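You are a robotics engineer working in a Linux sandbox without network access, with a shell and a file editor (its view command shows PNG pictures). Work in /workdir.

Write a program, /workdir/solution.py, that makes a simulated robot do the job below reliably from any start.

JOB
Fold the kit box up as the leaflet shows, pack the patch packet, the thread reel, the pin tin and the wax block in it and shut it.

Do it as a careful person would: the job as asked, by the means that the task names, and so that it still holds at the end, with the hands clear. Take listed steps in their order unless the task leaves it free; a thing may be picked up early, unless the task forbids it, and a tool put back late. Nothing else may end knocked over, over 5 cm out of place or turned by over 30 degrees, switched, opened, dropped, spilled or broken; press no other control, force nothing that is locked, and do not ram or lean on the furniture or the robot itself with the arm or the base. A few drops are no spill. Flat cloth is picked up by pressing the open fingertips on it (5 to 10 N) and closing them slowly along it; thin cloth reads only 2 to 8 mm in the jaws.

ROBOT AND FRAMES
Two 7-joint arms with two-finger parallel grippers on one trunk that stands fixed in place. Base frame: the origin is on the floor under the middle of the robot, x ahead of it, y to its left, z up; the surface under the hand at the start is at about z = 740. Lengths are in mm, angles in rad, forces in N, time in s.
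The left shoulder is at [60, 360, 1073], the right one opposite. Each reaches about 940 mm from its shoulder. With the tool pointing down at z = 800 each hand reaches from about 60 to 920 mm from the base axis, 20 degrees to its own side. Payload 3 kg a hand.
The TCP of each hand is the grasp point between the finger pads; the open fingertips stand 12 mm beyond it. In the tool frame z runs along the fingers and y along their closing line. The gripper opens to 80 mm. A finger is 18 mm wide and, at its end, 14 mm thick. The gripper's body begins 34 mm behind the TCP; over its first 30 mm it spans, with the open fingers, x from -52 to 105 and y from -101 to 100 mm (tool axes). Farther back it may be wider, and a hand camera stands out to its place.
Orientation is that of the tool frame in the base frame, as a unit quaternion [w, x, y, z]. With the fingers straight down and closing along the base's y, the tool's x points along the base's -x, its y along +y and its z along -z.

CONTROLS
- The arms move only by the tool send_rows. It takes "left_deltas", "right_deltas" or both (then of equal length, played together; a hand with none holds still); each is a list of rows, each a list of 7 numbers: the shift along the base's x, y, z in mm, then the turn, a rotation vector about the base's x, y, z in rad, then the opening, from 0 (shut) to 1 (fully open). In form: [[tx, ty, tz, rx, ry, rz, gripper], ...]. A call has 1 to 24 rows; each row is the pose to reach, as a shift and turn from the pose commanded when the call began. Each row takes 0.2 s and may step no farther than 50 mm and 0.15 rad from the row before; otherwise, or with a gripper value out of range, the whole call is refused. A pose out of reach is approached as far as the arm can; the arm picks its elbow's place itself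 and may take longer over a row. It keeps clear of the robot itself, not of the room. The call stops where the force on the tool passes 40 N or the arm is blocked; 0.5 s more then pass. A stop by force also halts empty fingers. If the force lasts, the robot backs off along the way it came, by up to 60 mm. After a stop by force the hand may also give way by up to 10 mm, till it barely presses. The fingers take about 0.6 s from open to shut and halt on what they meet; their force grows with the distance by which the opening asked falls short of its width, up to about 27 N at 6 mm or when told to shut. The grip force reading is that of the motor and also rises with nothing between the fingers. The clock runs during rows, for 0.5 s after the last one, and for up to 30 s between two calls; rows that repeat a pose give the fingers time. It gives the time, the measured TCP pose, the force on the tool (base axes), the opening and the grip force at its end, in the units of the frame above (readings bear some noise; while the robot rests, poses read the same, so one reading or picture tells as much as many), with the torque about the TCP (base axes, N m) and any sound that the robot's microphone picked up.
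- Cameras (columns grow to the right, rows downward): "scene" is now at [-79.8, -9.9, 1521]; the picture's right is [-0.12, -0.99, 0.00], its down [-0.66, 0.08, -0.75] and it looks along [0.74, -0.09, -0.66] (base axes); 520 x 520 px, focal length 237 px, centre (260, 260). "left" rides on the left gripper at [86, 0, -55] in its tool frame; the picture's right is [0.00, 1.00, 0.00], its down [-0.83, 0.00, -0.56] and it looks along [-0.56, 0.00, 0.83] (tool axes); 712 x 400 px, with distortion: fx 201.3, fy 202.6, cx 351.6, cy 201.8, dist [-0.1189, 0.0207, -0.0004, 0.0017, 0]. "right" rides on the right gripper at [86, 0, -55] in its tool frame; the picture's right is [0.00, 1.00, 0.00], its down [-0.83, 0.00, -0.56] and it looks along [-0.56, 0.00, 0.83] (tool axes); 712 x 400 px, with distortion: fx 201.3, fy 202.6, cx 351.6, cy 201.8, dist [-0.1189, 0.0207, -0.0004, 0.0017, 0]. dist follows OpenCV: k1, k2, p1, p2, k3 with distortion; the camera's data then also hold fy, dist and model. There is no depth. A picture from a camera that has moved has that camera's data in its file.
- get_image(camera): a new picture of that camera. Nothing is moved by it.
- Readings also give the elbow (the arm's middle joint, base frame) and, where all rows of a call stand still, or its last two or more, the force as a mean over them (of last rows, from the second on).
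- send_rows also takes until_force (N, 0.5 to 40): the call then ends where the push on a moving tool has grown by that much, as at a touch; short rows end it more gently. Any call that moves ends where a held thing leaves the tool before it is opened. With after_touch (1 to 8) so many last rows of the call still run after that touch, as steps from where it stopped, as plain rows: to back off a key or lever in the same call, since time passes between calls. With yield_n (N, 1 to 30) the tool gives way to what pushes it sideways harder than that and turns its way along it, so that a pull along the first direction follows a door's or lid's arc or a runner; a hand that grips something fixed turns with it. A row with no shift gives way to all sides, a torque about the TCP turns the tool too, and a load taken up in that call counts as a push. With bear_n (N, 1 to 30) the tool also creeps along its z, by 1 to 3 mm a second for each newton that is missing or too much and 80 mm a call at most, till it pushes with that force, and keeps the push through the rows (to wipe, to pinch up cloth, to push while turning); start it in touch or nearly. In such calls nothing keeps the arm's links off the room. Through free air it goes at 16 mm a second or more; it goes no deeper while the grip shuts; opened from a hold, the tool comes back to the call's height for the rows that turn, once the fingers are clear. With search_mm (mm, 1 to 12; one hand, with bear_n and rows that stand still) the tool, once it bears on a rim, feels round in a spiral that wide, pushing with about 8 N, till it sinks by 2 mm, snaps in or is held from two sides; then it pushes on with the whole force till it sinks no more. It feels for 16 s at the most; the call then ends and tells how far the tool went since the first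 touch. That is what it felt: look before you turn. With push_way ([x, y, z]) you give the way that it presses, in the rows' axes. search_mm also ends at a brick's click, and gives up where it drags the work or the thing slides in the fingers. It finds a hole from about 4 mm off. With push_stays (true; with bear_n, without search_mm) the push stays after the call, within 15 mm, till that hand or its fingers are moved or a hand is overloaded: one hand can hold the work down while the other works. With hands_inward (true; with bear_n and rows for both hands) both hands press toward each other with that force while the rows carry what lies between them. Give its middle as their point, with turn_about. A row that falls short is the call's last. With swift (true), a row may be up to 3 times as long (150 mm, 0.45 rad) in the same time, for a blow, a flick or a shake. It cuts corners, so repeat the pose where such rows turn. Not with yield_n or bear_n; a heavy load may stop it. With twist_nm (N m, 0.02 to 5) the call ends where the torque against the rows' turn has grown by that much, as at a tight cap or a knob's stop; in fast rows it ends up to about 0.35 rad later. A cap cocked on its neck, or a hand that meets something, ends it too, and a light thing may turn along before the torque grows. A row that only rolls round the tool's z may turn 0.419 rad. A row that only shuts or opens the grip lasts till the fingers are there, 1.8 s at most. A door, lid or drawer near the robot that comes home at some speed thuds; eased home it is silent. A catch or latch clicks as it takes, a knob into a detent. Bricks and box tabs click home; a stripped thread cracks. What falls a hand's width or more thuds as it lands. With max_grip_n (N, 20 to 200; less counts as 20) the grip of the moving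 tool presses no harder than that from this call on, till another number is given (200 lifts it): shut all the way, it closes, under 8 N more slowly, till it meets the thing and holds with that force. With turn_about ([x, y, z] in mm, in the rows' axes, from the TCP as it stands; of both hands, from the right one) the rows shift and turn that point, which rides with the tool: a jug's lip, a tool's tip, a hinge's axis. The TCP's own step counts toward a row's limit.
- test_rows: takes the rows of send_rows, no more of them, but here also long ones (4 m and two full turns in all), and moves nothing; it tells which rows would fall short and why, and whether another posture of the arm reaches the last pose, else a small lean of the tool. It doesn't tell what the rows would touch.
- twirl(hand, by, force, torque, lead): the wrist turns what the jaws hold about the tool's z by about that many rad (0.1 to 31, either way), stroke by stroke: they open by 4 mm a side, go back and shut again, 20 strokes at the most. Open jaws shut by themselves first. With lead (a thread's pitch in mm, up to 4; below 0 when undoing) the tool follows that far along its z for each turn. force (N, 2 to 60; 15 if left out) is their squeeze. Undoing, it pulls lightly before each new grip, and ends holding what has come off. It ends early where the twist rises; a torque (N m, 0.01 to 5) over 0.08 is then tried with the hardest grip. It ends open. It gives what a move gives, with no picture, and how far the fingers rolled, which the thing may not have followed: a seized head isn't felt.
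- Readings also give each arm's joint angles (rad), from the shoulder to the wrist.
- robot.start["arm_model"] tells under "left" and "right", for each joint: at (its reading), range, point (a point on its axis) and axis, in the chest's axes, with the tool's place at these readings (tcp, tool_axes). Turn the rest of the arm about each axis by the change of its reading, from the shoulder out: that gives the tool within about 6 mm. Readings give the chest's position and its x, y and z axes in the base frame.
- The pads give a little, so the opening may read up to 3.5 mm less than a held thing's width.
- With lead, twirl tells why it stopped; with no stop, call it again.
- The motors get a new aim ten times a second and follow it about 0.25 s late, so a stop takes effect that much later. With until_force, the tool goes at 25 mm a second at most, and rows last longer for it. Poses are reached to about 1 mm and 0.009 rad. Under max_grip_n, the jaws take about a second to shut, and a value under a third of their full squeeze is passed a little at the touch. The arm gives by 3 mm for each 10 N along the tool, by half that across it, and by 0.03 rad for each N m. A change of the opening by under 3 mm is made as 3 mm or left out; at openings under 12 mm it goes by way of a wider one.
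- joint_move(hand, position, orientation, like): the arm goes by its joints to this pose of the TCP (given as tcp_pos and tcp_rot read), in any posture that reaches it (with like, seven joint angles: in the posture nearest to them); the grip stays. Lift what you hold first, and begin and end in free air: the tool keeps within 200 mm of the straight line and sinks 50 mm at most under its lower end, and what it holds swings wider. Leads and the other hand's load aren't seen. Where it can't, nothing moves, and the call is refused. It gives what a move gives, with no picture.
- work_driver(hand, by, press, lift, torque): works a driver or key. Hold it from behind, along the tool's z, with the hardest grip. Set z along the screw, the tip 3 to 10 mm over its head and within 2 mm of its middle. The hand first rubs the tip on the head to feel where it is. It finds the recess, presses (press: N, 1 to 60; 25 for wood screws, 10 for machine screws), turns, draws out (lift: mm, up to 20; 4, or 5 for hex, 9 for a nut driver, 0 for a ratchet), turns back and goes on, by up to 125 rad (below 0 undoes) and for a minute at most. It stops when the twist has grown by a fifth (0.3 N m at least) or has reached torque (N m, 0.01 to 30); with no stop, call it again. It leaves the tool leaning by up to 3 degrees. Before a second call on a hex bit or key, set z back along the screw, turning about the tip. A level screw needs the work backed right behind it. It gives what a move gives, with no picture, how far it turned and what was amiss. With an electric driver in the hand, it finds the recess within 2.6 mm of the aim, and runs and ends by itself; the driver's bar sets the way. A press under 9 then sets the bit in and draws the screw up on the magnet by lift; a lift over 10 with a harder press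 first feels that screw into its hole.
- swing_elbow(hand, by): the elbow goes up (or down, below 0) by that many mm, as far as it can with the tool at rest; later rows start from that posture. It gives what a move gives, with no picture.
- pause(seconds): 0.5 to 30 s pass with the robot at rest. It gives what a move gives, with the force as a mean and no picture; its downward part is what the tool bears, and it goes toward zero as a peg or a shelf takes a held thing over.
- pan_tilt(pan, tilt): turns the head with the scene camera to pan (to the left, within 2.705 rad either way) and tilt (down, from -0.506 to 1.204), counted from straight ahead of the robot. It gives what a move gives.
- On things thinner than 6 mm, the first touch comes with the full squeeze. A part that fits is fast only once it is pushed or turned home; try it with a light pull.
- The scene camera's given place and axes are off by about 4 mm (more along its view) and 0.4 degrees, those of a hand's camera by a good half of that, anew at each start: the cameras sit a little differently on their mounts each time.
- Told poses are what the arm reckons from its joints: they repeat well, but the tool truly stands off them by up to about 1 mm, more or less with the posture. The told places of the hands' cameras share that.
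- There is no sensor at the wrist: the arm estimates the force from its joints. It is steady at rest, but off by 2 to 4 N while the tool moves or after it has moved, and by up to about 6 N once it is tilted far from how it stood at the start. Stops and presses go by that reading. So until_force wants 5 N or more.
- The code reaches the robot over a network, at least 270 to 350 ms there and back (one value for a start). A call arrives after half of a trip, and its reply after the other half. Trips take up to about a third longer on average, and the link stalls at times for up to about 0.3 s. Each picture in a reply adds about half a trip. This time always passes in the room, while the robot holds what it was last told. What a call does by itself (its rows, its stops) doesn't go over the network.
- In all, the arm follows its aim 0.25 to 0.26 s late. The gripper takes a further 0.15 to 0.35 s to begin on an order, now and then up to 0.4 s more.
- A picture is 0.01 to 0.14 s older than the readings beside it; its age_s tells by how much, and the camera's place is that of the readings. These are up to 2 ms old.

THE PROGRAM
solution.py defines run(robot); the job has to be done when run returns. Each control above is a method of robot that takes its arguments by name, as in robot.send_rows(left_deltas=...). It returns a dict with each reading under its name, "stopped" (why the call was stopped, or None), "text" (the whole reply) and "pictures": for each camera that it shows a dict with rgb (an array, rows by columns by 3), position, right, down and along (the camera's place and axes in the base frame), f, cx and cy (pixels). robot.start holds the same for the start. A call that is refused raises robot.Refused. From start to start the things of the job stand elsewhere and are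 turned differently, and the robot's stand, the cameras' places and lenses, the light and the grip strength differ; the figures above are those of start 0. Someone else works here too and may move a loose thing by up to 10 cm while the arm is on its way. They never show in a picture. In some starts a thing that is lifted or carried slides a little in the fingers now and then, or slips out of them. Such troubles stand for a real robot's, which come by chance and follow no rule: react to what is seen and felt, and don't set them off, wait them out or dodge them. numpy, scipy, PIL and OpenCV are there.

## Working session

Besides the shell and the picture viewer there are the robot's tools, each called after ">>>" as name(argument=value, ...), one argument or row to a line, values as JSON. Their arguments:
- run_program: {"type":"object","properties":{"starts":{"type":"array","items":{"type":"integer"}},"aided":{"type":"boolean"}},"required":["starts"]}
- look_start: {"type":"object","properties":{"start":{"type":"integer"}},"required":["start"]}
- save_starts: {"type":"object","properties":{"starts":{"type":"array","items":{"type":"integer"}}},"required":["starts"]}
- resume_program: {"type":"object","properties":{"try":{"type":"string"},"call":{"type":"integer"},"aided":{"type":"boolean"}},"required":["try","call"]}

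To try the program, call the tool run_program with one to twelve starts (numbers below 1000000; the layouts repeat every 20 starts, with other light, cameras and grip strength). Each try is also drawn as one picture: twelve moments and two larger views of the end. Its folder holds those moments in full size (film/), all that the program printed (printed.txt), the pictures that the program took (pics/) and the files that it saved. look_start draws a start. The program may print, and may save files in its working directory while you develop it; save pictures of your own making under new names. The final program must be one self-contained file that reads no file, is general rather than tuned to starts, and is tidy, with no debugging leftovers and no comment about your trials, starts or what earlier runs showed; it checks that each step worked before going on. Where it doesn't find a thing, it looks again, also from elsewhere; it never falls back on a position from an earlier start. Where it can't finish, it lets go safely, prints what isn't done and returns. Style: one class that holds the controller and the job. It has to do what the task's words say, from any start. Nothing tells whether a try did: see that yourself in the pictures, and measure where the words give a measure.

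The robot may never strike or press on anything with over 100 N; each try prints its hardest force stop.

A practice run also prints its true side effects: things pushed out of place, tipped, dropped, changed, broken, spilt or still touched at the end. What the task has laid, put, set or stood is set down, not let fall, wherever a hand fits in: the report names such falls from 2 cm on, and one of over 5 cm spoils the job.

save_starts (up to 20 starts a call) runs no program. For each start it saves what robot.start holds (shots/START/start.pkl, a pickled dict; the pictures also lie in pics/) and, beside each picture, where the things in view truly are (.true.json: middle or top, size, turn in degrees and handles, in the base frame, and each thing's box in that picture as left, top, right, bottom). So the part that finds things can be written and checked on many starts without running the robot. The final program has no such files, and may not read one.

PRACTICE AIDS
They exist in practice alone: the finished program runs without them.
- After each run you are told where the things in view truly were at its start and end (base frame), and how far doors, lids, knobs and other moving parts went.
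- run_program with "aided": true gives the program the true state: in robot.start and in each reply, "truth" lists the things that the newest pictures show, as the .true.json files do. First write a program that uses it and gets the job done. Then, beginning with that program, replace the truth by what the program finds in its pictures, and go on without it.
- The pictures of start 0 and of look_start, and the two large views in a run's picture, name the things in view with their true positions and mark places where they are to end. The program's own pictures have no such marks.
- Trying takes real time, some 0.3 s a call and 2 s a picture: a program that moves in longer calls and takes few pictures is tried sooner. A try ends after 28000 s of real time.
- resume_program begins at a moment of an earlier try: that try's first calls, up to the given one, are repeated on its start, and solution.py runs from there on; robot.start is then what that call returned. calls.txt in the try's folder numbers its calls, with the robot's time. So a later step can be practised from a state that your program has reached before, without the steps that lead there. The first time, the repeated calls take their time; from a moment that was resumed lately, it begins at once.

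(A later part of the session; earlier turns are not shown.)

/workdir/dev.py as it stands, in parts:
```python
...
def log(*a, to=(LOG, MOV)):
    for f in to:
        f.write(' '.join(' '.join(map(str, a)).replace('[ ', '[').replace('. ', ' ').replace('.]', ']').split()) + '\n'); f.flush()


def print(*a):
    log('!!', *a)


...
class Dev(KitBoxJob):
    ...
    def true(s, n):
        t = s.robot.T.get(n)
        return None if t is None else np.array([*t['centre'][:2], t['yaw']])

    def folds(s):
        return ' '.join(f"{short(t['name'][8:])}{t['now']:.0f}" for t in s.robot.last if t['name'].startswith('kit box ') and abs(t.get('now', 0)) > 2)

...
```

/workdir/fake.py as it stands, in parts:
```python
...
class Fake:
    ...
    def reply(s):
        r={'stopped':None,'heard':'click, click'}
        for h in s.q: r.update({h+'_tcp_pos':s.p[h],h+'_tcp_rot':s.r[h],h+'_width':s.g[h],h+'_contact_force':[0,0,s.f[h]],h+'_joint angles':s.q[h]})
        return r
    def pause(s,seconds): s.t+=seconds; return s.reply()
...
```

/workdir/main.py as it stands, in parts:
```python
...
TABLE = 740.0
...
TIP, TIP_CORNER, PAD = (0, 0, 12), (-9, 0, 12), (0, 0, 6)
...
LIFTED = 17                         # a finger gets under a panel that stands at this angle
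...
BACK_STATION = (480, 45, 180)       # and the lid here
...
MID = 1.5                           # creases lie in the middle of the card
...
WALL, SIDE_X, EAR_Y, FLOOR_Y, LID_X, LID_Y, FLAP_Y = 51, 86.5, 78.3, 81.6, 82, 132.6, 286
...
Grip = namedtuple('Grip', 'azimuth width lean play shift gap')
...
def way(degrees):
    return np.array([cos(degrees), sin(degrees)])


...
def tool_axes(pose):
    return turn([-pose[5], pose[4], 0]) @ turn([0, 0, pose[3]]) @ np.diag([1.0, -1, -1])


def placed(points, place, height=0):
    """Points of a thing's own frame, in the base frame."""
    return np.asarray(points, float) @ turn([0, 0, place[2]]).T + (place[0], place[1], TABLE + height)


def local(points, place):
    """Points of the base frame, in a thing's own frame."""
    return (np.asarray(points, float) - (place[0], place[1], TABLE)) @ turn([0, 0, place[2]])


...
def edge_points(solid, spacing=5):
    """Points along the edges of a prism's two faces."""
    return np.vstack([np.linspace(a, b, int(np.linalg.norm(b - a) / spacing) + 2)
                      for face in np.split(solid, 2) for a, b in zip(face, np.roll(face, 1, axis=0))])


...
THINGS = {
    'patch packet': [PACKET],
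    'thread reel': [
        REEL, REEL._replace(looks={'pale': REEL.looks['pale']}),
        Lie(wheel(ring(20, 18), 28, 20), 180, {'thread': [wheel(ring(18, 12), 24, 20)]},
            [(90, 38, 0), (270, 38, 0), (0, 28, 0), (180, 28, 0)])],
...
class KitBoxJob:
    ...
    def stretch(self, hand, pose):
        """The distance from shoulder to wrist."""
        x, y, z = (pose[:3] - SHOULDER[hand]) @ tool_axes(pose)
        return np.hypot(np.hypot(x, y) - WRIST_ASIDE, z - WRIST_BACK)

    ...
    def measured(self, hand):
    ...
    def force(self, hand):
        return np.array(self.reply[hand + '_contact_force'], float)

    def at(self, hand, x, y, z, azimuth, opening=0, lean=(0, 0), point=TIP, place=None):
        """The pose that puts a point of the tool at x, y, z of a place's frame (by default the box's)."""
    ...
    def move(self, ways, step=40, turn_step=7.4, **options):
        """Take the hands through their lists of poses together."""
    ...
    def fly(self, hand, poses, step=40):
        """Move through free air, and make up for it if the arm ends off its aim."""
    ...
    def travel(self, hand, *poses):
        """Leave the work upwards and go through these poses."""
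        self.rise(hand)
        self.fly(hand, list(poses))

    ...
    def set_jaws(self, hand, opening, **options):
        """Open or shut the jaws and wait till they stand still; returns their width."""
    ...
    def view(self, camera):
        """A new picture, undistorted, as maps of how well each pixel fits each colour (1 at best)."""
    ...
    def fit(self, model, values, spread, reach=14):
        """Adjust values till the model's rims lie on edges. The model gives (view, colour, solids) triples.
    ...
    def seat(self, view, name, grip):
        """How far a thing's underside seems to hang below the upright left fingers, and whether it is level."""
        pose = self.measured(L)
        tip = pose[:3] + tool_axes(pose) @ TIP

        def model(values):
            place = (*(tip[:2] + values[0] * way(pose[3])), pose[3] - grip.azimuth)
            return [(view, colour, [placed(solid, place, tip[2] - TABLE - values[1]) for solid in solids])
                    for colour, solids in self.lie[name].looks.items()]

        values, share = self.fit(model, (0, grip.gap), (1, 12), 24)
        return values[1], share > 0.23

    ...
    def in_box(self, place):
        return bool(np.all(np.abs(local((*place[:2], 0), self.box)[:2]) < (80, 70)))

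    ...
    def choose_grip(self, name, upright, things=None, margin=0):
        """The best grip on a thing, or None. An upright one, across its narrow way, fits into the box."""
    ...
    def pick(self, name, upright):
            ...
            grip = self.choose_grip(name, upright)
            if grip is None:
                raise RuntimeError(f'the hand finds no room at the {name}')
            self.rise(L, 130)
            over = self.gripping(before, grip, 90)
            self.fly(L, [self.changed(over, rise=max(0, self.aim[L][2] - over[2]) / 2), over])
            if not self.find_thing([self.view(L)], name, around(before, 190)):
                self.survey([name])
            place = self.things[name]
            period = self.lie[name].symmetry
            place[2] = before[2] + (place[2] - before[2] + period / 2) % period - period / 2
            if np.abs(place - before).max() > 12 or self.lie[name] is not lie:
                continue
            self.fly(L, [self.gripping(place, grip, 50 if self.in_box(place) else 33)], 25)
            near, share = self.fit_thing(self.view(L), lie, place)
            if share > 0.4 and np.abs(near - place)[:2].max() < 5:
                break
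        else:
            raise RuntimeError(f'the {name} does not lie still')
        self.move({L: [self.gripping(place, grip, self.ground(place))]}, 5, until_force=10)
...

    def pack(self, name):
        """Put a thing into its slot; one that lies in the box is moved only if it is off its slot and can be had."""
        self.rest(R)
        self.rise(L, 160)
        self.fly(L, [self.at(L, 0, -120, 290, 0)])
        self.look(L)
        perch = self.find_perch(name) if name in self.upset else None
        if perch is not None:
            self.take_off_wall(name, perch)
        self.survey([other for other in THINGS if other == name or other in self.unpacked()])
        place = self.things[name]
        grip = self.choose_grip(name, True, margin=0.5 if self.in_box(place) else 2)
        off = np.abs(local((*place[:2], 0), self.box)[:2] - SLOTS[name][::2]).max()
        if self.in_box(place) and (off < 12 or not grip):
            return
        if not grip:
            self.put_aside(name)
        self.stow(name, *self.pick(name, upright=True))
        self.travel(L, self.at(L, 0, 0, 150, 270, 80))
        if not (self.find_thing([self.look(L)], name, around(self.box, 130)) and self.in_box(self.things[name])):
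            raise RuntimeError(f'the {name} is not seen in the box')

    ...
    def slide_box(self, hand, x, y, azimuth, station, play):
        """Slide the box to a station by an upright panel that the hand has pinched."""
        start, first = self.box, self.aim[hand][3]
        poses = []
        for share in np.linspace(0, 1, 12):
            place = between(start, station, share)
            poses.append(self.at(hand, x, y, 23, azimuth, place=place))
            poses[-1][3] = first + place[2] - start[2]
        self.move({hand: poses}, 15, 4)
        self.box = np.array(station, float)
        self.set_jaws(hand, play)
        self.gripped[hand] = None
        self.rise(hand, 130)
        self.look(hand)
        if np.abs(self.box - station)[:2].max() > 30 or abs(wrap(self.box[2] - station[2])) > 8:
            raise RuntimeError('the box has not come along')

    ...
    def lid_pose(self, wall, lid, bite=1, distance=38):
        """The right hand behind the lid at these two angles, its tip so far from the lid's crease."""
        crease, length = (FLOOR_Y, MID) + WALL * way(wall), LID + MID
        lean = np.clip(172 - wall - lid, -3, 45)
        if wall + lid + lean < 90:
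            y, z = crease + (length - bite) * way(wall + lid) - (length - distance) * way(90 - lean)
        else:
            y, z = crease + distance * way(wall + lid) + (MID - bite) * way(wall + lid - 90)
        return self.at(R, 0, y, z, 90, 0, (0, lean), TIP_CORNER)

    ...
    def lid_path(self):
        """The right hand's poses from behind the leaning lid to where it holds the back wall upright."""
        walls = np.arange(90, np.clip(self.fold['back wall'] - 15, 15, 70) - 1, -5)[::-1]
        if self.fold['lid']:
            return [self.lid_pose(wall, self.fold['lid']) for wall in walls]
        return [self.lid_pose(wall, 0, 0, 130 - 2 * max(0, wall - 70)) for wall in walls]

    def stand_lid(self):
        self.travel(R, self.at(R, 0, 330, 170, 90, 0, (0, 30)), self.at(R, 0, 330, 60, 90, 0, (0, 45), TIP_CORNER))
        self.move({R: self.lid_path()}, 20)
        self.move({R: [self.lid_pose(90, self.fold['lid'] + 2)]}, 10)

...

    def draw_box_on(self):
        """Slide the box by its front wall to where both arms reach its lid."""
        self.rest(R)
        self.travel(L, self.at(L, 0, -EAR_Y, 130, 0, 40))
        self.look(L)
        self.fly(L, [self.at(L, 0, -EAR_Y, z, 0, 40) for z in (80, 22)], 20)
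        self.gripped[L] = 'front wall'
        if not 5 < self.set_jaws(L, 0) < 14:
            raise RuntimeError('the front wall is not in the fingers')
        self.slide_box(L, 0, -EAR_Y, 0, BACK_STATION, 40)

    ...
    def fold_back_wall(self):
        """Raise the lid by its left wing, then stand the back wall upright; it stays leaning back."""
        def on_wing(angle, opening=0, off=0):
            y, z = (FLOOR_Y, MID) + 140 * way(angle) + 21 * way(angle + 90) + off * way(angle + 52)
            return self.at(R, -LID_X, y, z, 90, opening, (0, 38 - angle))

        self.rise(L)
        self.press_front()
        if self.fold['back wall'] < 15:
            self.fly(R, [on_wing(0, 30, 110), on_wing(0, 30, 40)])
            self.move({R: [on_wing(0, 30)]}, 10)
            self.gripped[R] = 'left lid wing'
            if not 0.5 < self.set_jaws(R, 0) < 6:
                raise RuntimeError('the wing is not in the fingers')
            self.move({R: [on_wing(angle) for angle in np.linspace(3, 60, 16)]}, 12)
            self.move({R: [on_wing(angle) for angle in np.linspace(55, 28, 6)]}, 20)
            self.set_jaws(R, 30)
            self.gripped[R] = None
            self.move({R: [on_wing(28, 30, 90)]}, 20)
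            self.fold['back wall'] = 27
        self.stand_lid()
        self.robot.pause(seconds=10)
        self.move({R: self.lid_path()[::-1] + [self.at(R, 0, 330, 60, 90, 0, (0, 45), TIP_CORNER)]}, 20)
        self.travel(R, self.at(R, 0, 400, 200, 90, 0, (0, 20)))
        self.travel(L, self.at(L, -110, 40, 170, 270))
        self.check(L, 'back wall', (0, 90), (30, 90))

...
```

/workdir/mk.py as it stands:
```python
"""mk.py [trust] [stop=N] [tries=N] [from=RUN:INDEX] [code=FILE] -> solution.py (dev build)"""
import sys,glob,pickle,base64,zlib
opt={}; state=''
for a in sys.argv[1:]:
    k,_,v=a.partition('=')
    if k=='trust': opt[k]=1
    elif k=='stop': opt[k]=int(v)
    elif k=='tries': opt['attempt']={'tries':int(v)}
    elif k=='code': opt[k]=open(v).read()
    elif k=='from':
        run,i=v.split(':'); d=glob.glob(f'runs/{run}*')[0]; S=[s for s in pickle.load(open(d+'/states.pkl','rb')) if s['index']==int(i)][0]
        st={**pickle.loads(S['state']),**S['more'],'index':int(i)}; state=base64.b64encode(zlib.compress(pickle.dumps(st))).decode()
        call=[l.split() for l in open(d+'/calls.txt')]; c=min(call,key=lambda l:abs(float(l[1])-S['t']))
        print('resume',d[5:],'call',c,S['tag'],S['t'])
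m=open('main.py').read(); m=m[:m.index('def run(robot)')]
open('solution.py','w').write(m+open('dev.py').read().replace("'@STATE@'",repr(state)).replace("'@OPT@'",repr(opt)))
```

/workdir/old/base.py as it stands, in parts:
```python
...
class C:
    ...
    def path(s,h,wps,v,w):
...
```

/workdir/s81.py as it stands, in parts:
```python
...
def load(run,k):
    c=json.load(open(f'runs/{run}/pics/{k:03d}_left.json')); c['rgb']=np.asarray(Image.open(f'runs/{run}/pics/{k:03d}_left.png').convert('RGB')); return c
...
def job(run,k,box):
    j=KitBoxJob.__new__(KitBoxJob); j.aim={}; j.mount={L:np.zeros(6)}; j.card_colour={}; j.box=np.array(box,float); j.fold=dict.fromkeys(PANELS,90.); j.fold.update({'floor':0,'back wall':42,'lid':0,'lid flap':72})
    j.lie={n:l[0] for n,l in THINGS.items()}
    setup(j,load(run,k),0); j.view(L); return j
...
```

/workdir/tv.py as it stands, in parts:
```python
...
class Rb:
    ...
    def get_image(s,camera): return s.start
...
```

```bash
cd /workdir && python3 - <<'EOF'
s=open('main.py').read()
def rep(a,b):
    global s
    assert s.count(a)==1,(s.count(a),a)
    s=s.replace(a,b)
rep("""        values, share = self.fit(model, (0, grip.gap), (1, 12), 24)
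""","""        values, share = max((self.fit(model, (0, grip.gap + sunk), (1, 12), 24) for sunk in (0, 14)),
                            key=lambda result: result[1])
""")
rep("""        lean = np.clip(172 - wall - lid, -3, 45)
""","""        lean = np.clip(172 - wall - lid, -3, min(45, 30 + wall))     # low down, the camera must clear the table
""")
rep("""        walls = np.arange(90, np.clip(self.fold['back wall'] - 15, 15, 70) - 1, -5)[::-1]
        if self.fold['lid']:
            return [self.lid_pose(wall, self.fold['lid']) for wall in walls]
        return [self.lid_pose(wall, 0, 0, 130 - 2 * max(0, wall - 70)) for wall in walls]

    def stand_lid(self):
        self.travel(R, self.at(R, 0, 330, 170, 90, 0, (0, 30)), self.at(R, 0, 330, 60, 90, 0, (0, 45), TIP_CORNER))
        self.move({R: self.lid_path()}, 20)
""","""        walls = np.arange(90, np.clip(self.fold['back wall'] - 15, 10, 70) - 1, -5)[::-1]
        z, lean = (34, 40) if walls[0] < 20 else (60, 45)
        behind = self.at(R, 0, 330, z, 90, 0, (0, lean), TIP_CORNER)
        if self.fold['lid']:
            return [behind] + [self.lid_pose(wall, self.fold['lid']) for wall in walls]
        return [behind] + [self.lid_pose(wall, 0, 0, 130 - 2 * max(0, wall - 70)) for wall in walls]

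    def stand_lid(self):
        behind, *path = self.lid_path()
        self.travel(R, self.at(R, 0, 330, 170, 90, 0, (0, 30)), behind)
        self.move({R: path}, 20)
""")
rep("""            self.move({R: [on_wing(angle) for angle in np.linspace(55, 28, 6)]}, 20)
            self.set_jaws(R, 30)
            self.gripped[R] = None
            self.move({R: [on_wing(28, 30, 90)]}, 20)
            self.fold['back wall'] = 27
        self.stand_lid()
        self.robot.pause(seconds=10)
        self.move({R: self.lid_path()[::-1] + [self.at(R, 0, 330, 60, 90, 0, (0, 45), TIP_CORNER)]}, 20)
""","""            self.robot.pause(seconds=8)
            self.move({R: [on_wing(angle) for angle in np.linspace(55, 28, 6)]}, 20)
            self.set_jaws(R, 30)
            self.gripped[R] = None
            self.move({R: [on_wing(28, 30, 90)]}, 20)
            self.fold['back wall'] = LIFTED
        self.stand_lid()
        self.robot.pause(seconds=10)
        self.move({R: self.lid_path()[::-1]}, 20)
""")
rep("""        if self.fold['back wall'] < 15:
""","""        if self.fold['back wall'] < LIFTED:
""")
rep("""        start, first = self.box, self.aim[hand][3]
""","""        start, first, z = self.box, self.aim[hand][3], self.aim[hand][2] - TIP[2] - TABLE + 1
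""")
rep("self.at(hand, x, y, 23, azimuth, place=place)","self.at(hand, x, y, z, azimuth, place=place)")
rep("""    def draw_box_on(self):
""","""    def draw_box_on(self, station=BACK_STATION, z=22):
""")
rep("""        self.fly(L, [self.at(L, 0, -EAR_Y, z, 0, 40) for z in (80, 22)], 20)
""","""        self.fly(L, [self.at(L, 0, -EAR_Y, 70, 0, 40)], 20)
        self.move({L: [self.at(L, 0, -EAR_Y, z, 0, 40)]}, 5, until_force=10)
""")
rep("self.slide_box(L, 0, -EAR_Y, 0, BACK_STATION, 40)","self.slide_box(L, 0, -EAR_Y, 0, station, 40)")
rep("""    def pack(self, name):
""","""    def make_room(self):
        \"\"\"Slide the box, with what is in it, away from the things round it; the fingers stay above those.\"\"\"
        start, unpacked = self.box, self.unpacked()
        rims = np.vstack([placed(edge_points(self.lie[name].solid), self.things[name]) for name in unpacked])

        def gap(place):
            x, y, _ = local(rims, place).T
            return np.max([np.abs(x) - SIDE_X, -FLOOR_Y - y, y - LID_Y], axis=0).min(initial=70)

        self.draw_box_on(max((np.add(BACK_STATION, (x, y, 0)) for x in (0, -45, 45) for y in (0, -55)), key=gap), 32)
        for name in THINGS.keys() - unpacked:
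            x, y, yaw = self.things[name]
            self.things[name] = np.array([*placed(local((x, y, 0), start), self.box)[:2], yaw + self.box[2] - start[2]])

    def pack(self, name):
""")
rep("""        place = self.things[name]
        grip = self.choose_grip(name, True, margin=0.5""","""        place = self.things[name]
        if not (self.in_box(place) or self.choose_grip(name, False, {name: place})):
            self.make_room()
        grip = self.choose_grip(name, True, margin=0.5""")
open('main.py','w').write(s)
EOF
python3 s81.py | cut -c1-60
cat > se2.py <<'EOF'
import pv,glob,re,numpy as np,multiprocessing as mp,os
from main import *
np.set_printoptions(precision=1,suppress=True,linewidth=200)
def seat(self,view,name,grip):
    pose = self.measured(L); tip = pose[:3] + tool_axes(pose) @ TIP
    def model(values):
        place = (*(tip[:2] + values[0] * way(pose[3])), pose[3] - grip.azimuth)
        return [(view, colour, [placed(solid, place, tip[2] - TABLE - values[1]) for solid in solids]) for colour, solids in self.lie[name].looks.items()]
    return [(r[0][1],r[1]*100) for r in (self.fit(model,(0,2+s),(1,12),24) for s in (0,14))]
def one(run):
    if not os.path.exists(f'runs/{run}/states.pkl'): return []
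    P=pv.load(run); txt=open(f'runs/{run}/moves.txt').read(); out=[]
    for m in re.finditer(r'p(\d+) seat \S+ \S+ \[(.*?)\] (\d+)',txt):
        p=P[int(m[1])]; j,c=pv.job(p); v=j.view(L); n=j.gripped[L]; g=Grip(j.lie[n].grips[0][0],0,0,0,0,2); t=np.array(m[2].split(),float)
        out.append((run,int(m[1]),n,p['where'][:4],t[2],int(m[3]),np.array(seat(j,v,n,g))))
    return out
if __name__=='__main__':
    O=sum(mp.Pool(2).map(one,[d[5:] for k in('074','079','080') for d in glob.glob(f'runs/{k}_*')]),[]); D={}
    best=lambda a:a[a[:,1].argmax(),0]
    for o in O:
        if o[3]=='pick': b=o; continue
        dt=o[4]-b[4]; d=best(o[6])-best(b[6]); d0=o[6][0,0]-b[6][0,0]
        if abs(dt)>2.5 or abs(d-dt)>2.5: print(*o[:3],f'true {dt:.1f} new {d:.1f} old {d0:.1f}',o[6].ravel(),b[6].ravel())
        else: D.setdefault(o[2],[]).append(d-dt)
    for n,d in D.items(): print(n,len(d),np.abs(d).max().round(1))
EOF
python3 se2.py
```

```text
592 (np.float64(4.285021051013093), np.True_) [array([-0.8, 
596 (np.float64(15.622801965538326), np.True_) [array([ 0.1,
598 (np.float64(15.545372580325106), np.True_) [array([ 1. ,
630 (np.float64(5.144577487414496), np.True_) [array([-1.2, 
634 (np.float64(14.743062785358624), np.True_) [array([ 0.6,
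074_start54 88 thread reel true -2.8 new -1.3 old -1.3 [  1.5 100.    1.5 100. ] [  2.8 100.    2.8 100. ]
074_start56 110 pin tin true 3.9 new 4.0 old 4.0 [ 6.8 96.4  6.8 96.4] [  2.8 100.    2.8 100. ]
074_start56 118 wax block true 13.9 new 12.6 old 12.6 [ 15.2 100.   15.3 100. ] [  2.6 100.    2.7 100. ]
074_start56 119 wax block true 14.4 new 13.1 old 13.1 [15.8 96.2 15.9 96.2] [  2.6 100.    2.7 100. ]
074_start50 89 thread reel true -0.6 new 3.2 old 3.2 [  3.1 100.    3.1 100. ] [-0.1 63.6  1.  18.2]
074_start50 90 thread reel true -0.2 new 3.1 old 3.1 [  3.  100.    3.1 100. ] [-0.1 63.6  1.  18.2]
074_start50 108 wax block true 68.3 new -10.6 old -10.6 [-7.  38.9 32.5 20.5] [  3.6 100.    3.6 100. ]
074_start52 110 wax block true 4.6 new 3.5 old 3.5 [  7. 100.   7. 100.] [  3.4 100.    3.5 100. ]
074_start52 111 wax block true 3.7 new 3.9 old 3.9 [  7.3 100.    7.4 100. ] [  3.4 100.    3.5 100. ]
079_start69 134 pin tin true 14.7 new 14.0 old 14.0 [18.4 96.9 18.4 96.9] [ 4.3 96.4  4.4 96.4]
079_start69 135 pin tin true 14.8 new 13.8 old 13.8 [18.1 96.9 18.2 96.9] [ 4.3 96.4  4.4 96.4]
080_start69 94 pin tin true 14.8 new 10.3 old 10.3 [14.4 46.4 14.4 46.4] [ 4.1 96.4  4.1 96.4]
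patch packet 32 1.1
thread reel 29 0.8
pin tin 30 1.0
wax block 28 1.2
```

```bash
cd /workdir && cp main.py main_new.py && cp old/main_v16.py main.py && cat > c84.py <<'EOF'
self.box = np.array([476.2, 47.3, 180.7])
self.pins[L] = True
self.fold['back wall'] = 27
self.travel(R, self.at(R, 0, 330, 170, 90, 0, (0, 30)), self.at(R, 0, 330, 60, 90, 0, (0, 45), TIP_CORNER))
P = self.lid_path()
self.move({R: P[:2]}, 20)
for c in ('scene', 'right'):
    self.robot.get_image(camera=c)
    log(c, self.true('kit box'), self.folds())
self.move({R: P[2:5]}, 20)
for c in ('scene', 'right'):
    self.robot.get_image(camera=c)
    log(c, self.true('kit box'), self.folds())
EOF
python3 mk.py code=c84.py; cp main_new.py main.py
```

```text
(no output)
```

>>> resume_program(
  try="091_start84",
  call=460,
  aided=true,
)

```text
start 84: the program ran to its end; ended at 1015 s after 7 calls; force stops 0; side effects: kit box front is still touched; kit box lid is still touched; picture: runs/095_start84/film.png
truly, at the start (base frame, mm): kit box middle [578.0, -199.0, 741.0], turned -168.0 degrees; patch packet middle [548.0, 143.0, 750.0], turned 126.0 degrees; kit box inside top [578.0, -200.0, 743.0], turned -168.0 degrees; thread reel middle [423.0, 37.0, 754.0], turned -85.0 degrees; pin tin middle [803.0, 70.0, 749.0], turned 112.0 degrees; wax block middle [667.0, 85.0, 749.0], turned 106.0 degrees; kit box right back ear middle [491.0, -327.0, 741.0], turned to 0.0 degrees (shut 90.0, open 0.0); kit box back wall middle [601.0, -303.0, 741.0], turned to -0.0 degrees (shut 90.0, open 0.0); kit box right side middle [468.0, -223.0, 741.0], turned to 0.0 degrees (shut 90.0, open 0.0); kit box right lid wing middle [524.0, -428.0, 741.0], turned to 0.0 degrees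 (shut 90.0, open 0.0); kit box lid middle [623.0, -403.0, 741.0], turned to 0.0 degrees (shut 90.0, open 0.0); kit box left back ear middle [710.0, -279.0, 741.0], turned to 0.0 degrees (shut 90.0, open 0.0); kit box left side middle [687.0, -175.0, 741.0], turned to 0.0 degrees (shut 90.0, open 0.0); kit box right front ear middle [445.0, -118.0, 741.0], turned to -0.0 degrees (shut 90.0, open 0.0); kit box left lid wing middle [723.0, -384.0, 741.0], turned to 0.0 degrees (shut 90.0, open 0.0); kit box front wall middle [555.0, -94.0, 741.0], turned to -0.0 degrees (shut 90.0, open 0.0)
truly, at the end (base frame, mm): kit box middle [473.0, 48.0, 741.0], turned -178.0 degrees; patch packet middle [540.0, 240.0, 750.0], turned -174.0 degrees; kit box inside top [473.0, 46.0, 743.0], turned -178.0 degrees; thread reel middle [399.0, 220.0, 754.0], turned -86.0 degrees; pin tin middle [803.0, 70.0, 749.0], turned 112.0 degrees; wax block middle [667.0, 85.0, 749.0], turned 106.0 degrees; kit box wall top middle [471.0, 126.0, 793.0], turned to 89.2 degrees (shut 90.0, open 0.0); kit box lid flap middle [480.0, -194.0, 879.0], turned to 71.1 degrees (shut 90.0, open 0.0); kit box front wall middle [471.0, 130.0, 767.0], turned to 90.1 degrees (shut 90.0, open 0.0); kit box inner wall middle [471.0, 123.0, 767.0], turned to 90.0 degrees (shut 90.0, open 0.0); kit box lid middle [479.0, -138.0, 814.0], turned to 3.3 degrees (shut 90.0, open 0.0); kit box right lid wing middle [397.0, -132.0, 832.0], turned to 93.2 degrees (shut 90.0, open 0.0); kit box left lid wing middle [560.0, -127.0, 832.0], turned to 89.5 degrees (shut 90.0, open 0.0); kit box left side middle [560.0, 51.0, 767.0], turned to 89.2 degrees (shut 90.0, open 0.0); kit box right side middle [386.0, 46.0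, 767.0], turned to 89.2 degrees (shut 90.0, open 0.0); kit box back wall middle [476.0, -55.0, 755.0], turned to 32.8 degrees (shut 90.0, open 0.0)
truly, parts that move: kit box right back ear turns from 90 (shut) to 0 (open) degrees: 0 at the start, 0 to 0 on the way, 0 at the end; kit box back wall turns from 90 (shut) to 0 (open) degrees: -0 at the start, -0 to 54 on the way, 32.8 at the end; kit box right side turns from 90 (shut) to 0 (open) degrees: 0 at the start, 0 to 89.2 on the way, 89.2 at the end; kit box right lid wing turns from 90 (shut) to 0 (open) degrees: 0 at the start, 0 to 93.2 on the way, 93.2 at the end; kit box lid turns from 90 (shut) to 0 (open) degrees: 0 at the start, -0.9 to 6.7 on the way, 3.3 at the end; kit box left back ear turns from 90 (shut) to 0 (open) degrees: 0 at the start, 0 to 90.7 on the way, 90.7 at the end; kit box left side turns from 90 (shut) to 0 (open) degrees: 0 at the start, 0 to 89.2 on the way, 89.2 at the end; kit box right front ear turns from 90 (shut) to 0 (open) degrees: -0 at the start, -0 to -0 on the way, -0 at the end
```

```bash
cd /workdir && cp old/main_v16.py solution.py; cat runs/095_start84/moves.txt
```

```text
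1009.8 <module>:4<<module>:75 l[-6.7 -81.1 53.2] e[0.1 0.3 -0.4] F[2 -3 7] w0.0 g29 r[ 4 338.1 53.1] e[-0.5 -0 -0.5] F[-3 -3 -1] w0.0 g29 | [473 49 -178] WT89 FW90 IW90 LF71 LS89 RS89 RLW93 LLW90 LBE91
1011.7 <module>:6<<module>:75 l[-6.7 -82.3 53.2] e[0.1 0.1 -0.4] F[2 -2 8] w0.0 g29 r[ 2 264.7 47.4] e[-0.9 0.1 -0.5] F[-2 -1 -2] w0.0 g29 | [473 48 -178] WT89 LF71 FW90 IW90 RLW93 LLW90 LS89 RS89 BW20
scene [473 48 -178] WT89 FW90 LF71 IW90 RLW93 LLW90 LS89 RS89 BW20
right [473 48 -178] WT89 LF71 FW90 IW90 RLW93 LLW90 LS89 RS89 BW20
1014.1 <module>:10<<module>:75 l[-6.7 -82.1 53.2] e[0.1 0.3 -0.4] F[2 -2 8] w0.0 g29 r[ 2.4 239.7 95.2] e[0.1 -0.1 -0.4] F[-2 -2 -1] w0.0 g28 | [473 48 -178] WT89 LF71 FW90 IW90 L3 RLW93 LLW90 LS89 RS89 BW33
scene [473 48 -178] WT89 LF71 FW90 IW90 L3 RLW93 LLW90 LS89 RS89 BW33
right [473 48 -178] WT89 LF71 FW90 IW90 L3 RLW93 LLW90 LS89 RS89 BW33
```

```bash
cd /workdir && cat > c84.py <<'EOF'
log('R', self.measured(R), self.force(R), 'L', self.measured(L), self.force(L), self.reply['stopped'])
for c in ('scene', 'left', 'right'):
    self.robot.get_image(camera=c)
    log(c, self.true('kit box'), self.folds())
EOF
python3 mk.py code=c84.py; ls runs/091_start84/film
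```

```text
00_0s.png
01_43s.png
02_84s.png
03_127s.png
04_181s.png
05_255s.png
06_415s.png
07_573s.png
08_746s.png
09_873s.png
10_1025s.png
11_1190s.png
```

>>> resume_program(
  try="091_start84",
  call=464,
  aided=true,
)

```text
start 84: the program ran to its end; ended at 1029 s after 3 calls; force stops 0; side effects: kit box front is still touched; kit box lid is still touched; picture: runs/096_start84/film.png
truly, at the start (base frame, mm): kit box middle [578.0, -199.0, 741.0], turned -168.0 degrees; patch packet middle [548.0, 143.0, 750.0], turned 126.0 degrees; kit box inside top [578.0, -200.0, 743.0], turned -168.0 degrees; thread reel middle [423.0, 37.0, 754.0], turned -85.0 degrees; pin tin middle [803.0, 70.0, 749.0], turned 112.0 degrees; wax block middle [667.0, 85.0, 749.0], turned 106.0 degrees; kit box right back ear middle [491.0, -327.0, 741.0], turned to 0.0 degrees (shut 90.0, open 0.0); kit box back wall middle [601.0, -303.0, 741.0], turned to -0.0 degrees (shut 90.0, open 0.0); kit box right side middle [468.0, -223.0, 741.0], turned to 0.0 degrees (shut 90.0, open 0.0); kit box right lid wing middle [524.0, -428.0, 741.0], turned to 0.0 degrees (shut 90.0, open 0.0); kit box lid middle [623.0, -403.0, 741.0], turned to 0.0 degrees (shut 90.0, open 0.0); kit box left back ear middle [710.0, -279.0, 741.0], turned to 0.0 degrees (shut 90.0, open 0.0); kit box left side middle [687.0, -175.0, 741.0], turned to 0.0 degrees (shut 90.0, open 0.0); kit box right front ear middle [445.0, -118.0, 741.0], turned to -0.0 degrees (shut 90.0, open 0.0); kit box left lid wing middle [723.0, -384.0, 741.0], turned to 0.0 degrees (shut 90.0, open 0.0); kit box front wall middle [555.0, -94.0, 741.0], turned to -0.0 degrees (shut 90.0, open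 0.0)
truly, at the end (base frame, mm): kit box middle [473.0, 48.0, 741.0], turned -178.0 degrees; patch packet middle [540.0, 240.0, 750.0], turned -174.0 degrees; kit box inside top [473.0, 47.0, 743.0], turned -178.0 degrees; thread reel middle [399.0, 220.0, 754.0], turned -86.0 degrees; pin tin middle [803.0, 70.0, 749.0], turned 112.0 degrees; wax block middle [667.0, 85.0, 749.0], turned 106.0 degrees; kit box wall top middle [471.0, 126.0, 793.0], turned to 89.2 degrees (shut 90.0, open 0.0); kit box front wall middle [471.0, 130.0, 767.0], turned to 90.0 degrees (shut 90.0, open 0.0); kit box inner wall middle [471.0, 123.0, 767.0], turned to 90.0 degrees (shut 90.0, open 0.0); kit box lid middle [475.0, -27.0, 869.0], turned to 5.5 degrees (shut 90.0, open 0.0); kit box back wall middle [476.0, -33.0, 767.0], turned to 89.4 degrees (shut 90.0, open 0.0); kit box left lid wing middle [557.0, -5.0, 870.0], turned to 89.5 degrees (shut 90.0, open 0.0); kit box right lid wing middle [394.0, -10.0, 870.0], turned to 93.2 degrees (shut 90.0, open 0.0); kit box left side middle [560.0, 51.0, 767.0], turned to 89.2 degrees (shut 90.0, open 0.0); kit box lid flap middle [475.0, 0.0, 950.0], turned to 71.3 degrees (shut 90.0, open 0.0); kit box right side middle [386.0, 46.0, 767.0], turned to 89.2 degrees (shut 90.0, open 0.0)
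truly, parts that move: kit box right back ear turns from 90 (shut) to 0 (open) degrees: 0 at the start, 0 to 0 on the way, 0 at the end; kit box back wall turns from 90 (shut) to 0 (open) degrees: -0 at the start, -0 to 89.4 on the way, 89.4 at the end; kit box right side turns from 90 (shut) to 0 (open) degrees: 0 at the start, 0 to 89.2 on the way, 89.2 at the end; kit box right lid wing turns from 90 (shut) to 0 (open) degrees: 0 at the start, 0 to 93.2 on the way, 93.2 at the end; kit box lid turns from 90 (shut) to 0 (open) degrees: 0 at the start, -0.9 to 9.5 on the way, 5.5 at the end; kit box left back ear turns from 90 (shut) to 0 (open) degrees: 0 at the start, 0 to 90.7 on the way, 90.6 at the end; kit box left side turns from 90 (shut) to 0 (open) degrees: 0 at the start, 0 to 89.2 on the way, 89.2 at the end; kit box right front ear turns from 90 (shut) to 0 (open) degrees: -0 at the start, -0 to -0 on the way, -0 at the end
```

```bash
cd /workdir && cp old/main_v16.py solution.py; cat runs/096_start84/moves.txt
```

```text
R [478.1 -47.2 832.6 271 0.5 -44.8 0 ] [2.1 0.7 -0.7] L [476.9 138.5 802.3 90.6 -0.7 43.1 0 ] [-1.4 1.5 7.8] None
scene [473 48 -178] WT89 FW90 IW90 L6 BW89 LBE91 LLW90 RLW93 LS89 LF71
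left [473 48 -178] WT89 FW90 IW90 L6 BW89 LBE91 LLW90 RLW93 LS89 LF71
right [473 48 -178] WT89 FW90 IW90 L6 BW89 LLW90 RLW93 LS89 LF71 RS89
```

```bash
cd /workdir && python3 -c "
from PIL import Image
im=Image.open('runs/091_start84/film/10_1025s.png').convert('RGB'); print(im.size); s=im.size[0]/200
im.crop((int(25*s),int(90*s),int(145*s),int(150*s))).resize((1320,660),Image.LANCZOS).save('v/a.png')"
```

```text
(640, 400)
```

View /workdir/v/a.png

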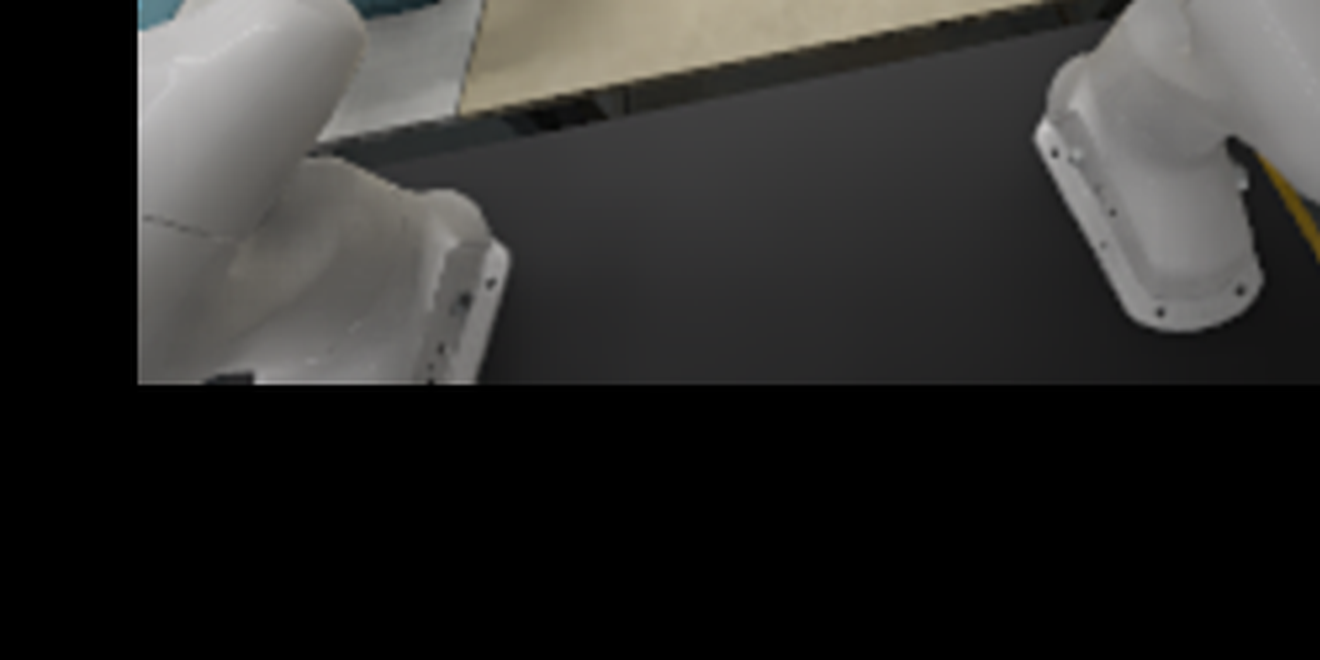

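```bash
cd /workdir && python3 -c "
from PIL import Image
im=Image.open('runs/091_start84/film/10_1025s.png').convert('RGB')
im.crop((170,190,410,290)).resize((1080,450),Image.LANCZOS).save('v/a.png')"
```

```text
(no output)
```

View /workdir/v/a.png

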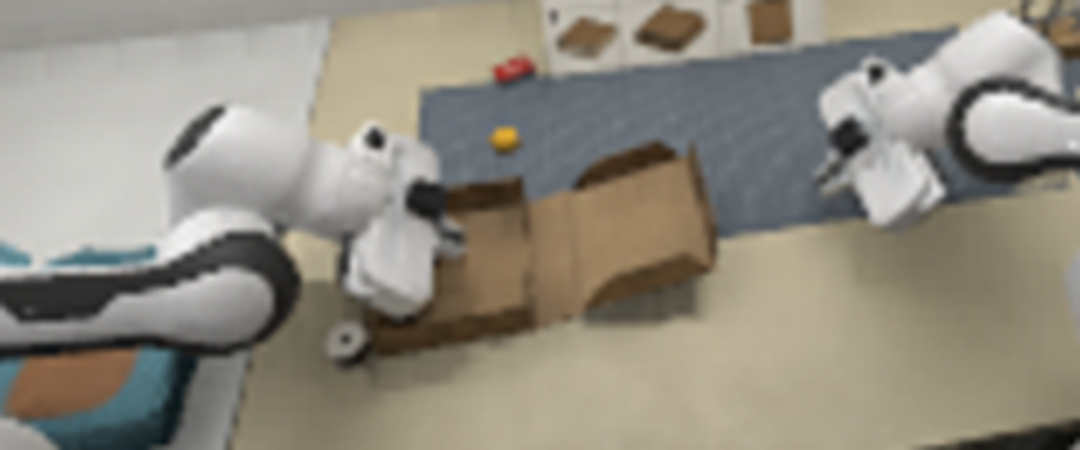

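```bash
cd /workdir && python3 - <<'EOF'
s=open('main.py').read()
def rep(a,b):
    global s
    assert s.count(a)==1,(s.count(a),a)
    s=s.replace(a,b)
rep("""        lean = np.clip(172 - wall - lid, -3, min(45, 30 + wall))     # low down, the camera must clear the table
""","""        lean = np.clip(172 - wall - lid, -3, 45)
""")
rep("""        walls = np.arange(90, np.clip(self.fold['back wall'] - 15, 10, 70) - 1, -5)[::-1]
        z, lean = (34, 40) if walls[0] < 20 else (60, 45)
        behind = self.at(R, 0, 330, z, 90, 0, (0, lean), TIP_CORNER)
""","""        walls = np.arange(90, np.clip(self.fold['back wall'] - 15, 15, 70) - 1, -5)[::-1]
        behind = self.at(R, 0, 330, 38 if walls[0] < 25 else 60, 90, 0, (0, 45), TIP_CORNER)
""")
rep("""        return [behind] + [self.lid_pose(wall, 0, 0, 130 - 2 * max(0, wall - 70)) for wall in walls]
""","""        distances = np.interp(walls, (15, 30, 70, 90), (139, 130, 130, 90))
        return [behind] + [self.lid_pose(wall, 0, 0, distance) for wall, distance in zip(walls, distances)]
""")
open('main.py','w').write(s)
EOF
cat > c84.py <<'EOF'
self.box = np.array([476.2, 47.3, 180.8])
def on_wing(angle, opening=0, off=0):
    y, z = (FLOOR_Y, MID) + 140 * way(angle) + 21 * way(angle + 90) + off * way(angle + 52)
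    return self.at(R, -LID_X, y, z, 90, opening, (0, 38 - angle))
self.aim[R][6] = 0
log([round(self.stretch(R, on_wing(a))) for a in (60, 66, 72, 76)])
def show(tag):
    self.robot.get_image(camera='left')
    log(tag, self.true('kit box'), self.folds(), self.robot.T['kit box lid flap']['centre'])
self.gripped[R] = 'w'
self.pins[L] = True
self.move({R: [on_wing(angle) for angle in np.linspace(3, 70, 19)]}, 12)
self.robot.pause(seconds=6)
self.move({R: [on_wing(angle) for angle in np.linspace(64, 28, 7)]}, 20)
self.set_jaws(R, 30)
self.gripped[R] = None
self.move({R: [on_wing(28, 30, 90)]}, 20)
self.robot.get_image(camera='right')
log(self.folds())
self.robot.get_image(camera='scene')
log(self.folds())
show('let go')
self.fold['back wall'] = 27
b, *P = self.lid_path()
self.travel(R, self.at(R, 0, 330, 170, 90, 0, (0, 30)), b)
self.move({R: P[:1]}, 20)
show('under')
self.move({R: P[1:]}, 20)
show('stood')
EOF
python3 mk.py code=c84.py
```

```text
(no output)
```

>>> resume_program(
  try="091_start84",
  call=456,
  aided=true,
)

```text
start 84: the program ran to its end; ended at 1027 s after 14 calls; force stops 0; side effects: kit box front is still touched; kit box lid is still touched; picture: runs/097_start84/film.png
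truly, at the start (base frame, mm): kit box middle [578.0, -199.0, 741.0], turned -168.0 degrees; patch packet middle [548.0, 143.0, 750.0], turned 126.0 degrees; kit box inside top [578.0, -200.0, 743.0], turned -168.0 degrees; thread reel middle [423.0, 37.0, 754.0], turned -85.0 degrees; pin tin middle [803.0, 70.0, 749.0], turned 112.0 degrees; wax block middle [667.0, 85.0, 749.0], turned 106.0 degrees; kit box right back ear middle [491.0, -327.0, 741.0], turned to 0.0 degrees (shut 90.0, open 0.0); kit box back wall middle [601.0, -303.0, 741.0], turned to -0.0 degrees (shut 90.0, open 0.0); kit box right side middle [468.0, -223.0, 741.0], turned to 0.0 degrees (shut 90.0, open 0.0); kit box right lid wing middle [524.0, -428.0, 741.0], turned to 0.0 degrees (shut 90.0, open 0.0); kit box lid middle [623.0, -403.0, 741.0], turned to 0.0 degrees (shut 90.0, open 0.0); kit box left back ear middle [710.0, -279.0, 741.0], turned to 0.0 degrees (shut 90.0, open 0.0); kit box left side middle [687.0, -175.0, 741.0], turned to 0.0 degrees (shut 90.0, open 0.0); kit box right front ear middle [445.0, -118.0, 741.0], turned to -0.0 degrees (shut 90.0, open 0.0); kit box left lid wing middle [723.0, -384.0, 741.0], turned to 0.0 degrees (shut 90.0, open 0.0); kit box front wall middle [555.0, -94.0, 741.0], turned to -0.0 degrees (shut 90.0, open 0.0)
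truly, at the end (base frame, mm): kit box middle [473.0, 48.0, 741.0], turned -179.0 degrees; patch packet middle [540.0, 240.0, 750.0], turned -174.0 degrees; kit box inside top [473.0, 47.0, 743.0], turned -179.0 degrees; thread reel middle [399.0, 220.0, 754.0], turned -86.0 degrees; pin tin middle [803.0, 70.0, 749.0], turned 112.0 degrees; wax block middle [667.0, 85.0, 749.0], turned 106.0 degrees; kit box wall top middle [471.0, 126.0, 793.0], turned to 89.2 degrees (shut 90.0, open 0.0); kit box lid middle [475.0, -35.0, 869.0], turned to 7.7 degrees (shut 90.0, open 0.0); kit box front wall middle [471.0, 130.0, 767.0], turned to 90.0 degrees (shut 90.0, open 0.0); kit box inner wall middle [471.0, 123.0, 767.0], turned to 90.0 degrees (shut 90.0, open 0.0); kit box lid flap middle [474.0, -12.0, 951.0], turned to 71.1 degrees (shut 90.0, open 0.0); kit box left lid wing middle [557.0, -13.0, 871.0], turned to 89.5 degrees (shut 90.0, open 0.0); kit box right lid wing middle [394.0, -17.0, 871.0], turned to 93.2 degrees (shut 90.0, open 0.0); kit box back wall middle [475.0, -36.0, 767.0], turned to 84.5 degrees (shut 90.0, open 0.0); kit box left side middle [560.0, 51.0, 767.0], turned to 89.2 degrees (shut 90.0, open 0.0); kit box right side middle [386.0, 46.0, 767.0], turned to 89.2 degrees (shut 90.0, open 0.0)
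truly, parts that move: kit box right back ear turns from 90 (shut) to 0 (open) degrees: 0 at the start, 0 to 92 on the way, 92 at the end; kit box back wall turns from 90 (shut) to 0 (open) degrees: -0 at the start, -0 to 84.6 on the way, 84.5 at the end; kit box right side turns from 90 (shut) to 0 (open) degrees: 0 at the start, 0 to 89.2 on the way, 89.2 at the end; kit box right lid wing turns from 90 (shut) to 0 (open) degrees: 0 at the start, 0 to 93.2 on the way, 93.2 at the end; kit box lid turns from 90 (shut) to 0 (open) degrees: 0 at the start, -0.9 to 7.7 on the way, 7.7 at the end; kit box left back ear turns from 90 (shut) to 0 (open) degrees: 0 at the start, 0 to 90.7 on the way, 90.6 at the end; kit box left side turns from 90 (shut) to 0 (open) degrees: 0 at the start, 0 to 89.2 on the way, 89.2 at the end; kit box right front ear turns from 90 (shut) to 0 (open) degrees: -0 at the start, -0 to -0 on the way, -0 at the end
```

```bash
cd /workdir && cp old/main_v16.py solution.py; sed -E 's/ (WT|FW|IW|LS|RS|LFE|RFE|LBE|RBE|RLW)[0-9]+//g' runs/097_start84/moves.txt
```

```text
[528, 550, 574, 590]
1002.4 <module>:12<<module>:75 l[-6.6 -80.6 53.6] e[-0.1 -0.1 -0.1] F[2 -2 8] w0.0 g29 r[-83.3 114.4 140.6] e[-0.5 0.1 0.3] F[1 6 5] w2.9 g37 | [473 50 -178] LLW89 L7 LF71 BW64
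1011.6 <module>:14<<module>:75 l[-6.7 -81.4 53.6] e[-0.2 0.1 -0.1] F[4 -4 8] w0.0 g29 r[-80.9 197.9 86.2] e[0.2 -0.9 0.4] F[-3 2 3] w2.9 g37 | [473 49 -178] LLW90 L6 LF71 BW24
1013.3 <module>:15<<module>:75 l[-5.3 -81.5 53.6] e[-0.2 0.1 -0.1] F[3 -3 8] w0.0 g28 r[-84.3 196.2 85.2] e[0.3 -1.2 -0.6] F[-1 -1 0] w29.8 g0 | [473 49 -179] LLW90 LF71 BW25
1015.1 <module>:17<<module>:75 l[-5.3 -81.5 53.5] e[-0.2 0.1 -0.2] F[3 -3 8] w0.0 g29 r[-84 211.2 174.4] e[0.5 -1.8 -0 ] F[-1 -1 0] w29.8 g0 | [473 49 -179] LLW90 LF71
WT89 LLW90 LF71
WT89 LLW90 LF71
let go [473 49 -179] LLW90 LF71 [480.0, -217.0, 845.0]
1019.1 <module>:25<<module>:75 l[-5.1 -82.3 53.4] e[0 0.3 -0.3] F[4 -3 8] w0.0 g29 r[-2.3 335.2 30.7] e[-0.2 -1.9 -0.9] F[-2 -3 0] w0.0 g28 | [473 48 -179] LF71 LLW90
1020.2 <module>:25<<module>:75 l[-5.1 -82.3 53.4] e[0 0.3 -0.3] F[4 -2 7] w0.0 g29 r[-1.8 337.2 32.3] e[0.3 0.1 0.7] F[-1 -3 -0] w0.0 g29 | [473 48 -179] LF71 LLW90
1021.9 <module>:26<<module>:75 l[-5.1 -82.3 53.4] e[0 0.3 -0.3] F[4 -2 7] w0.0 g29 r[-1.9 277.1 36.9] e[0.4 0.7 -0.3] F[-2 -1 1] w0.0 g29 | [473 48 -179] LF71 LLW90
under [473 48 -179] LF71 LLW90 [480.0, -218.0, 845.0]
1026.2 <module>:28<<module>:75 l[-5.2 -82.3 53.4] e[-0.1 0.3 -0.3] F[3 -4 6] w0.0 g29 r[-3.1 90.7 136.6] e[-0.2 0.5 0.5] F[-3 -1 -1] w0.0 g28 | [473 48 -179] L8 LF71 LLW90 BW85
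stood [473 48 -179] L8 LF71 LLW90 BW85 [474.0, -12.0, 951.0]
```

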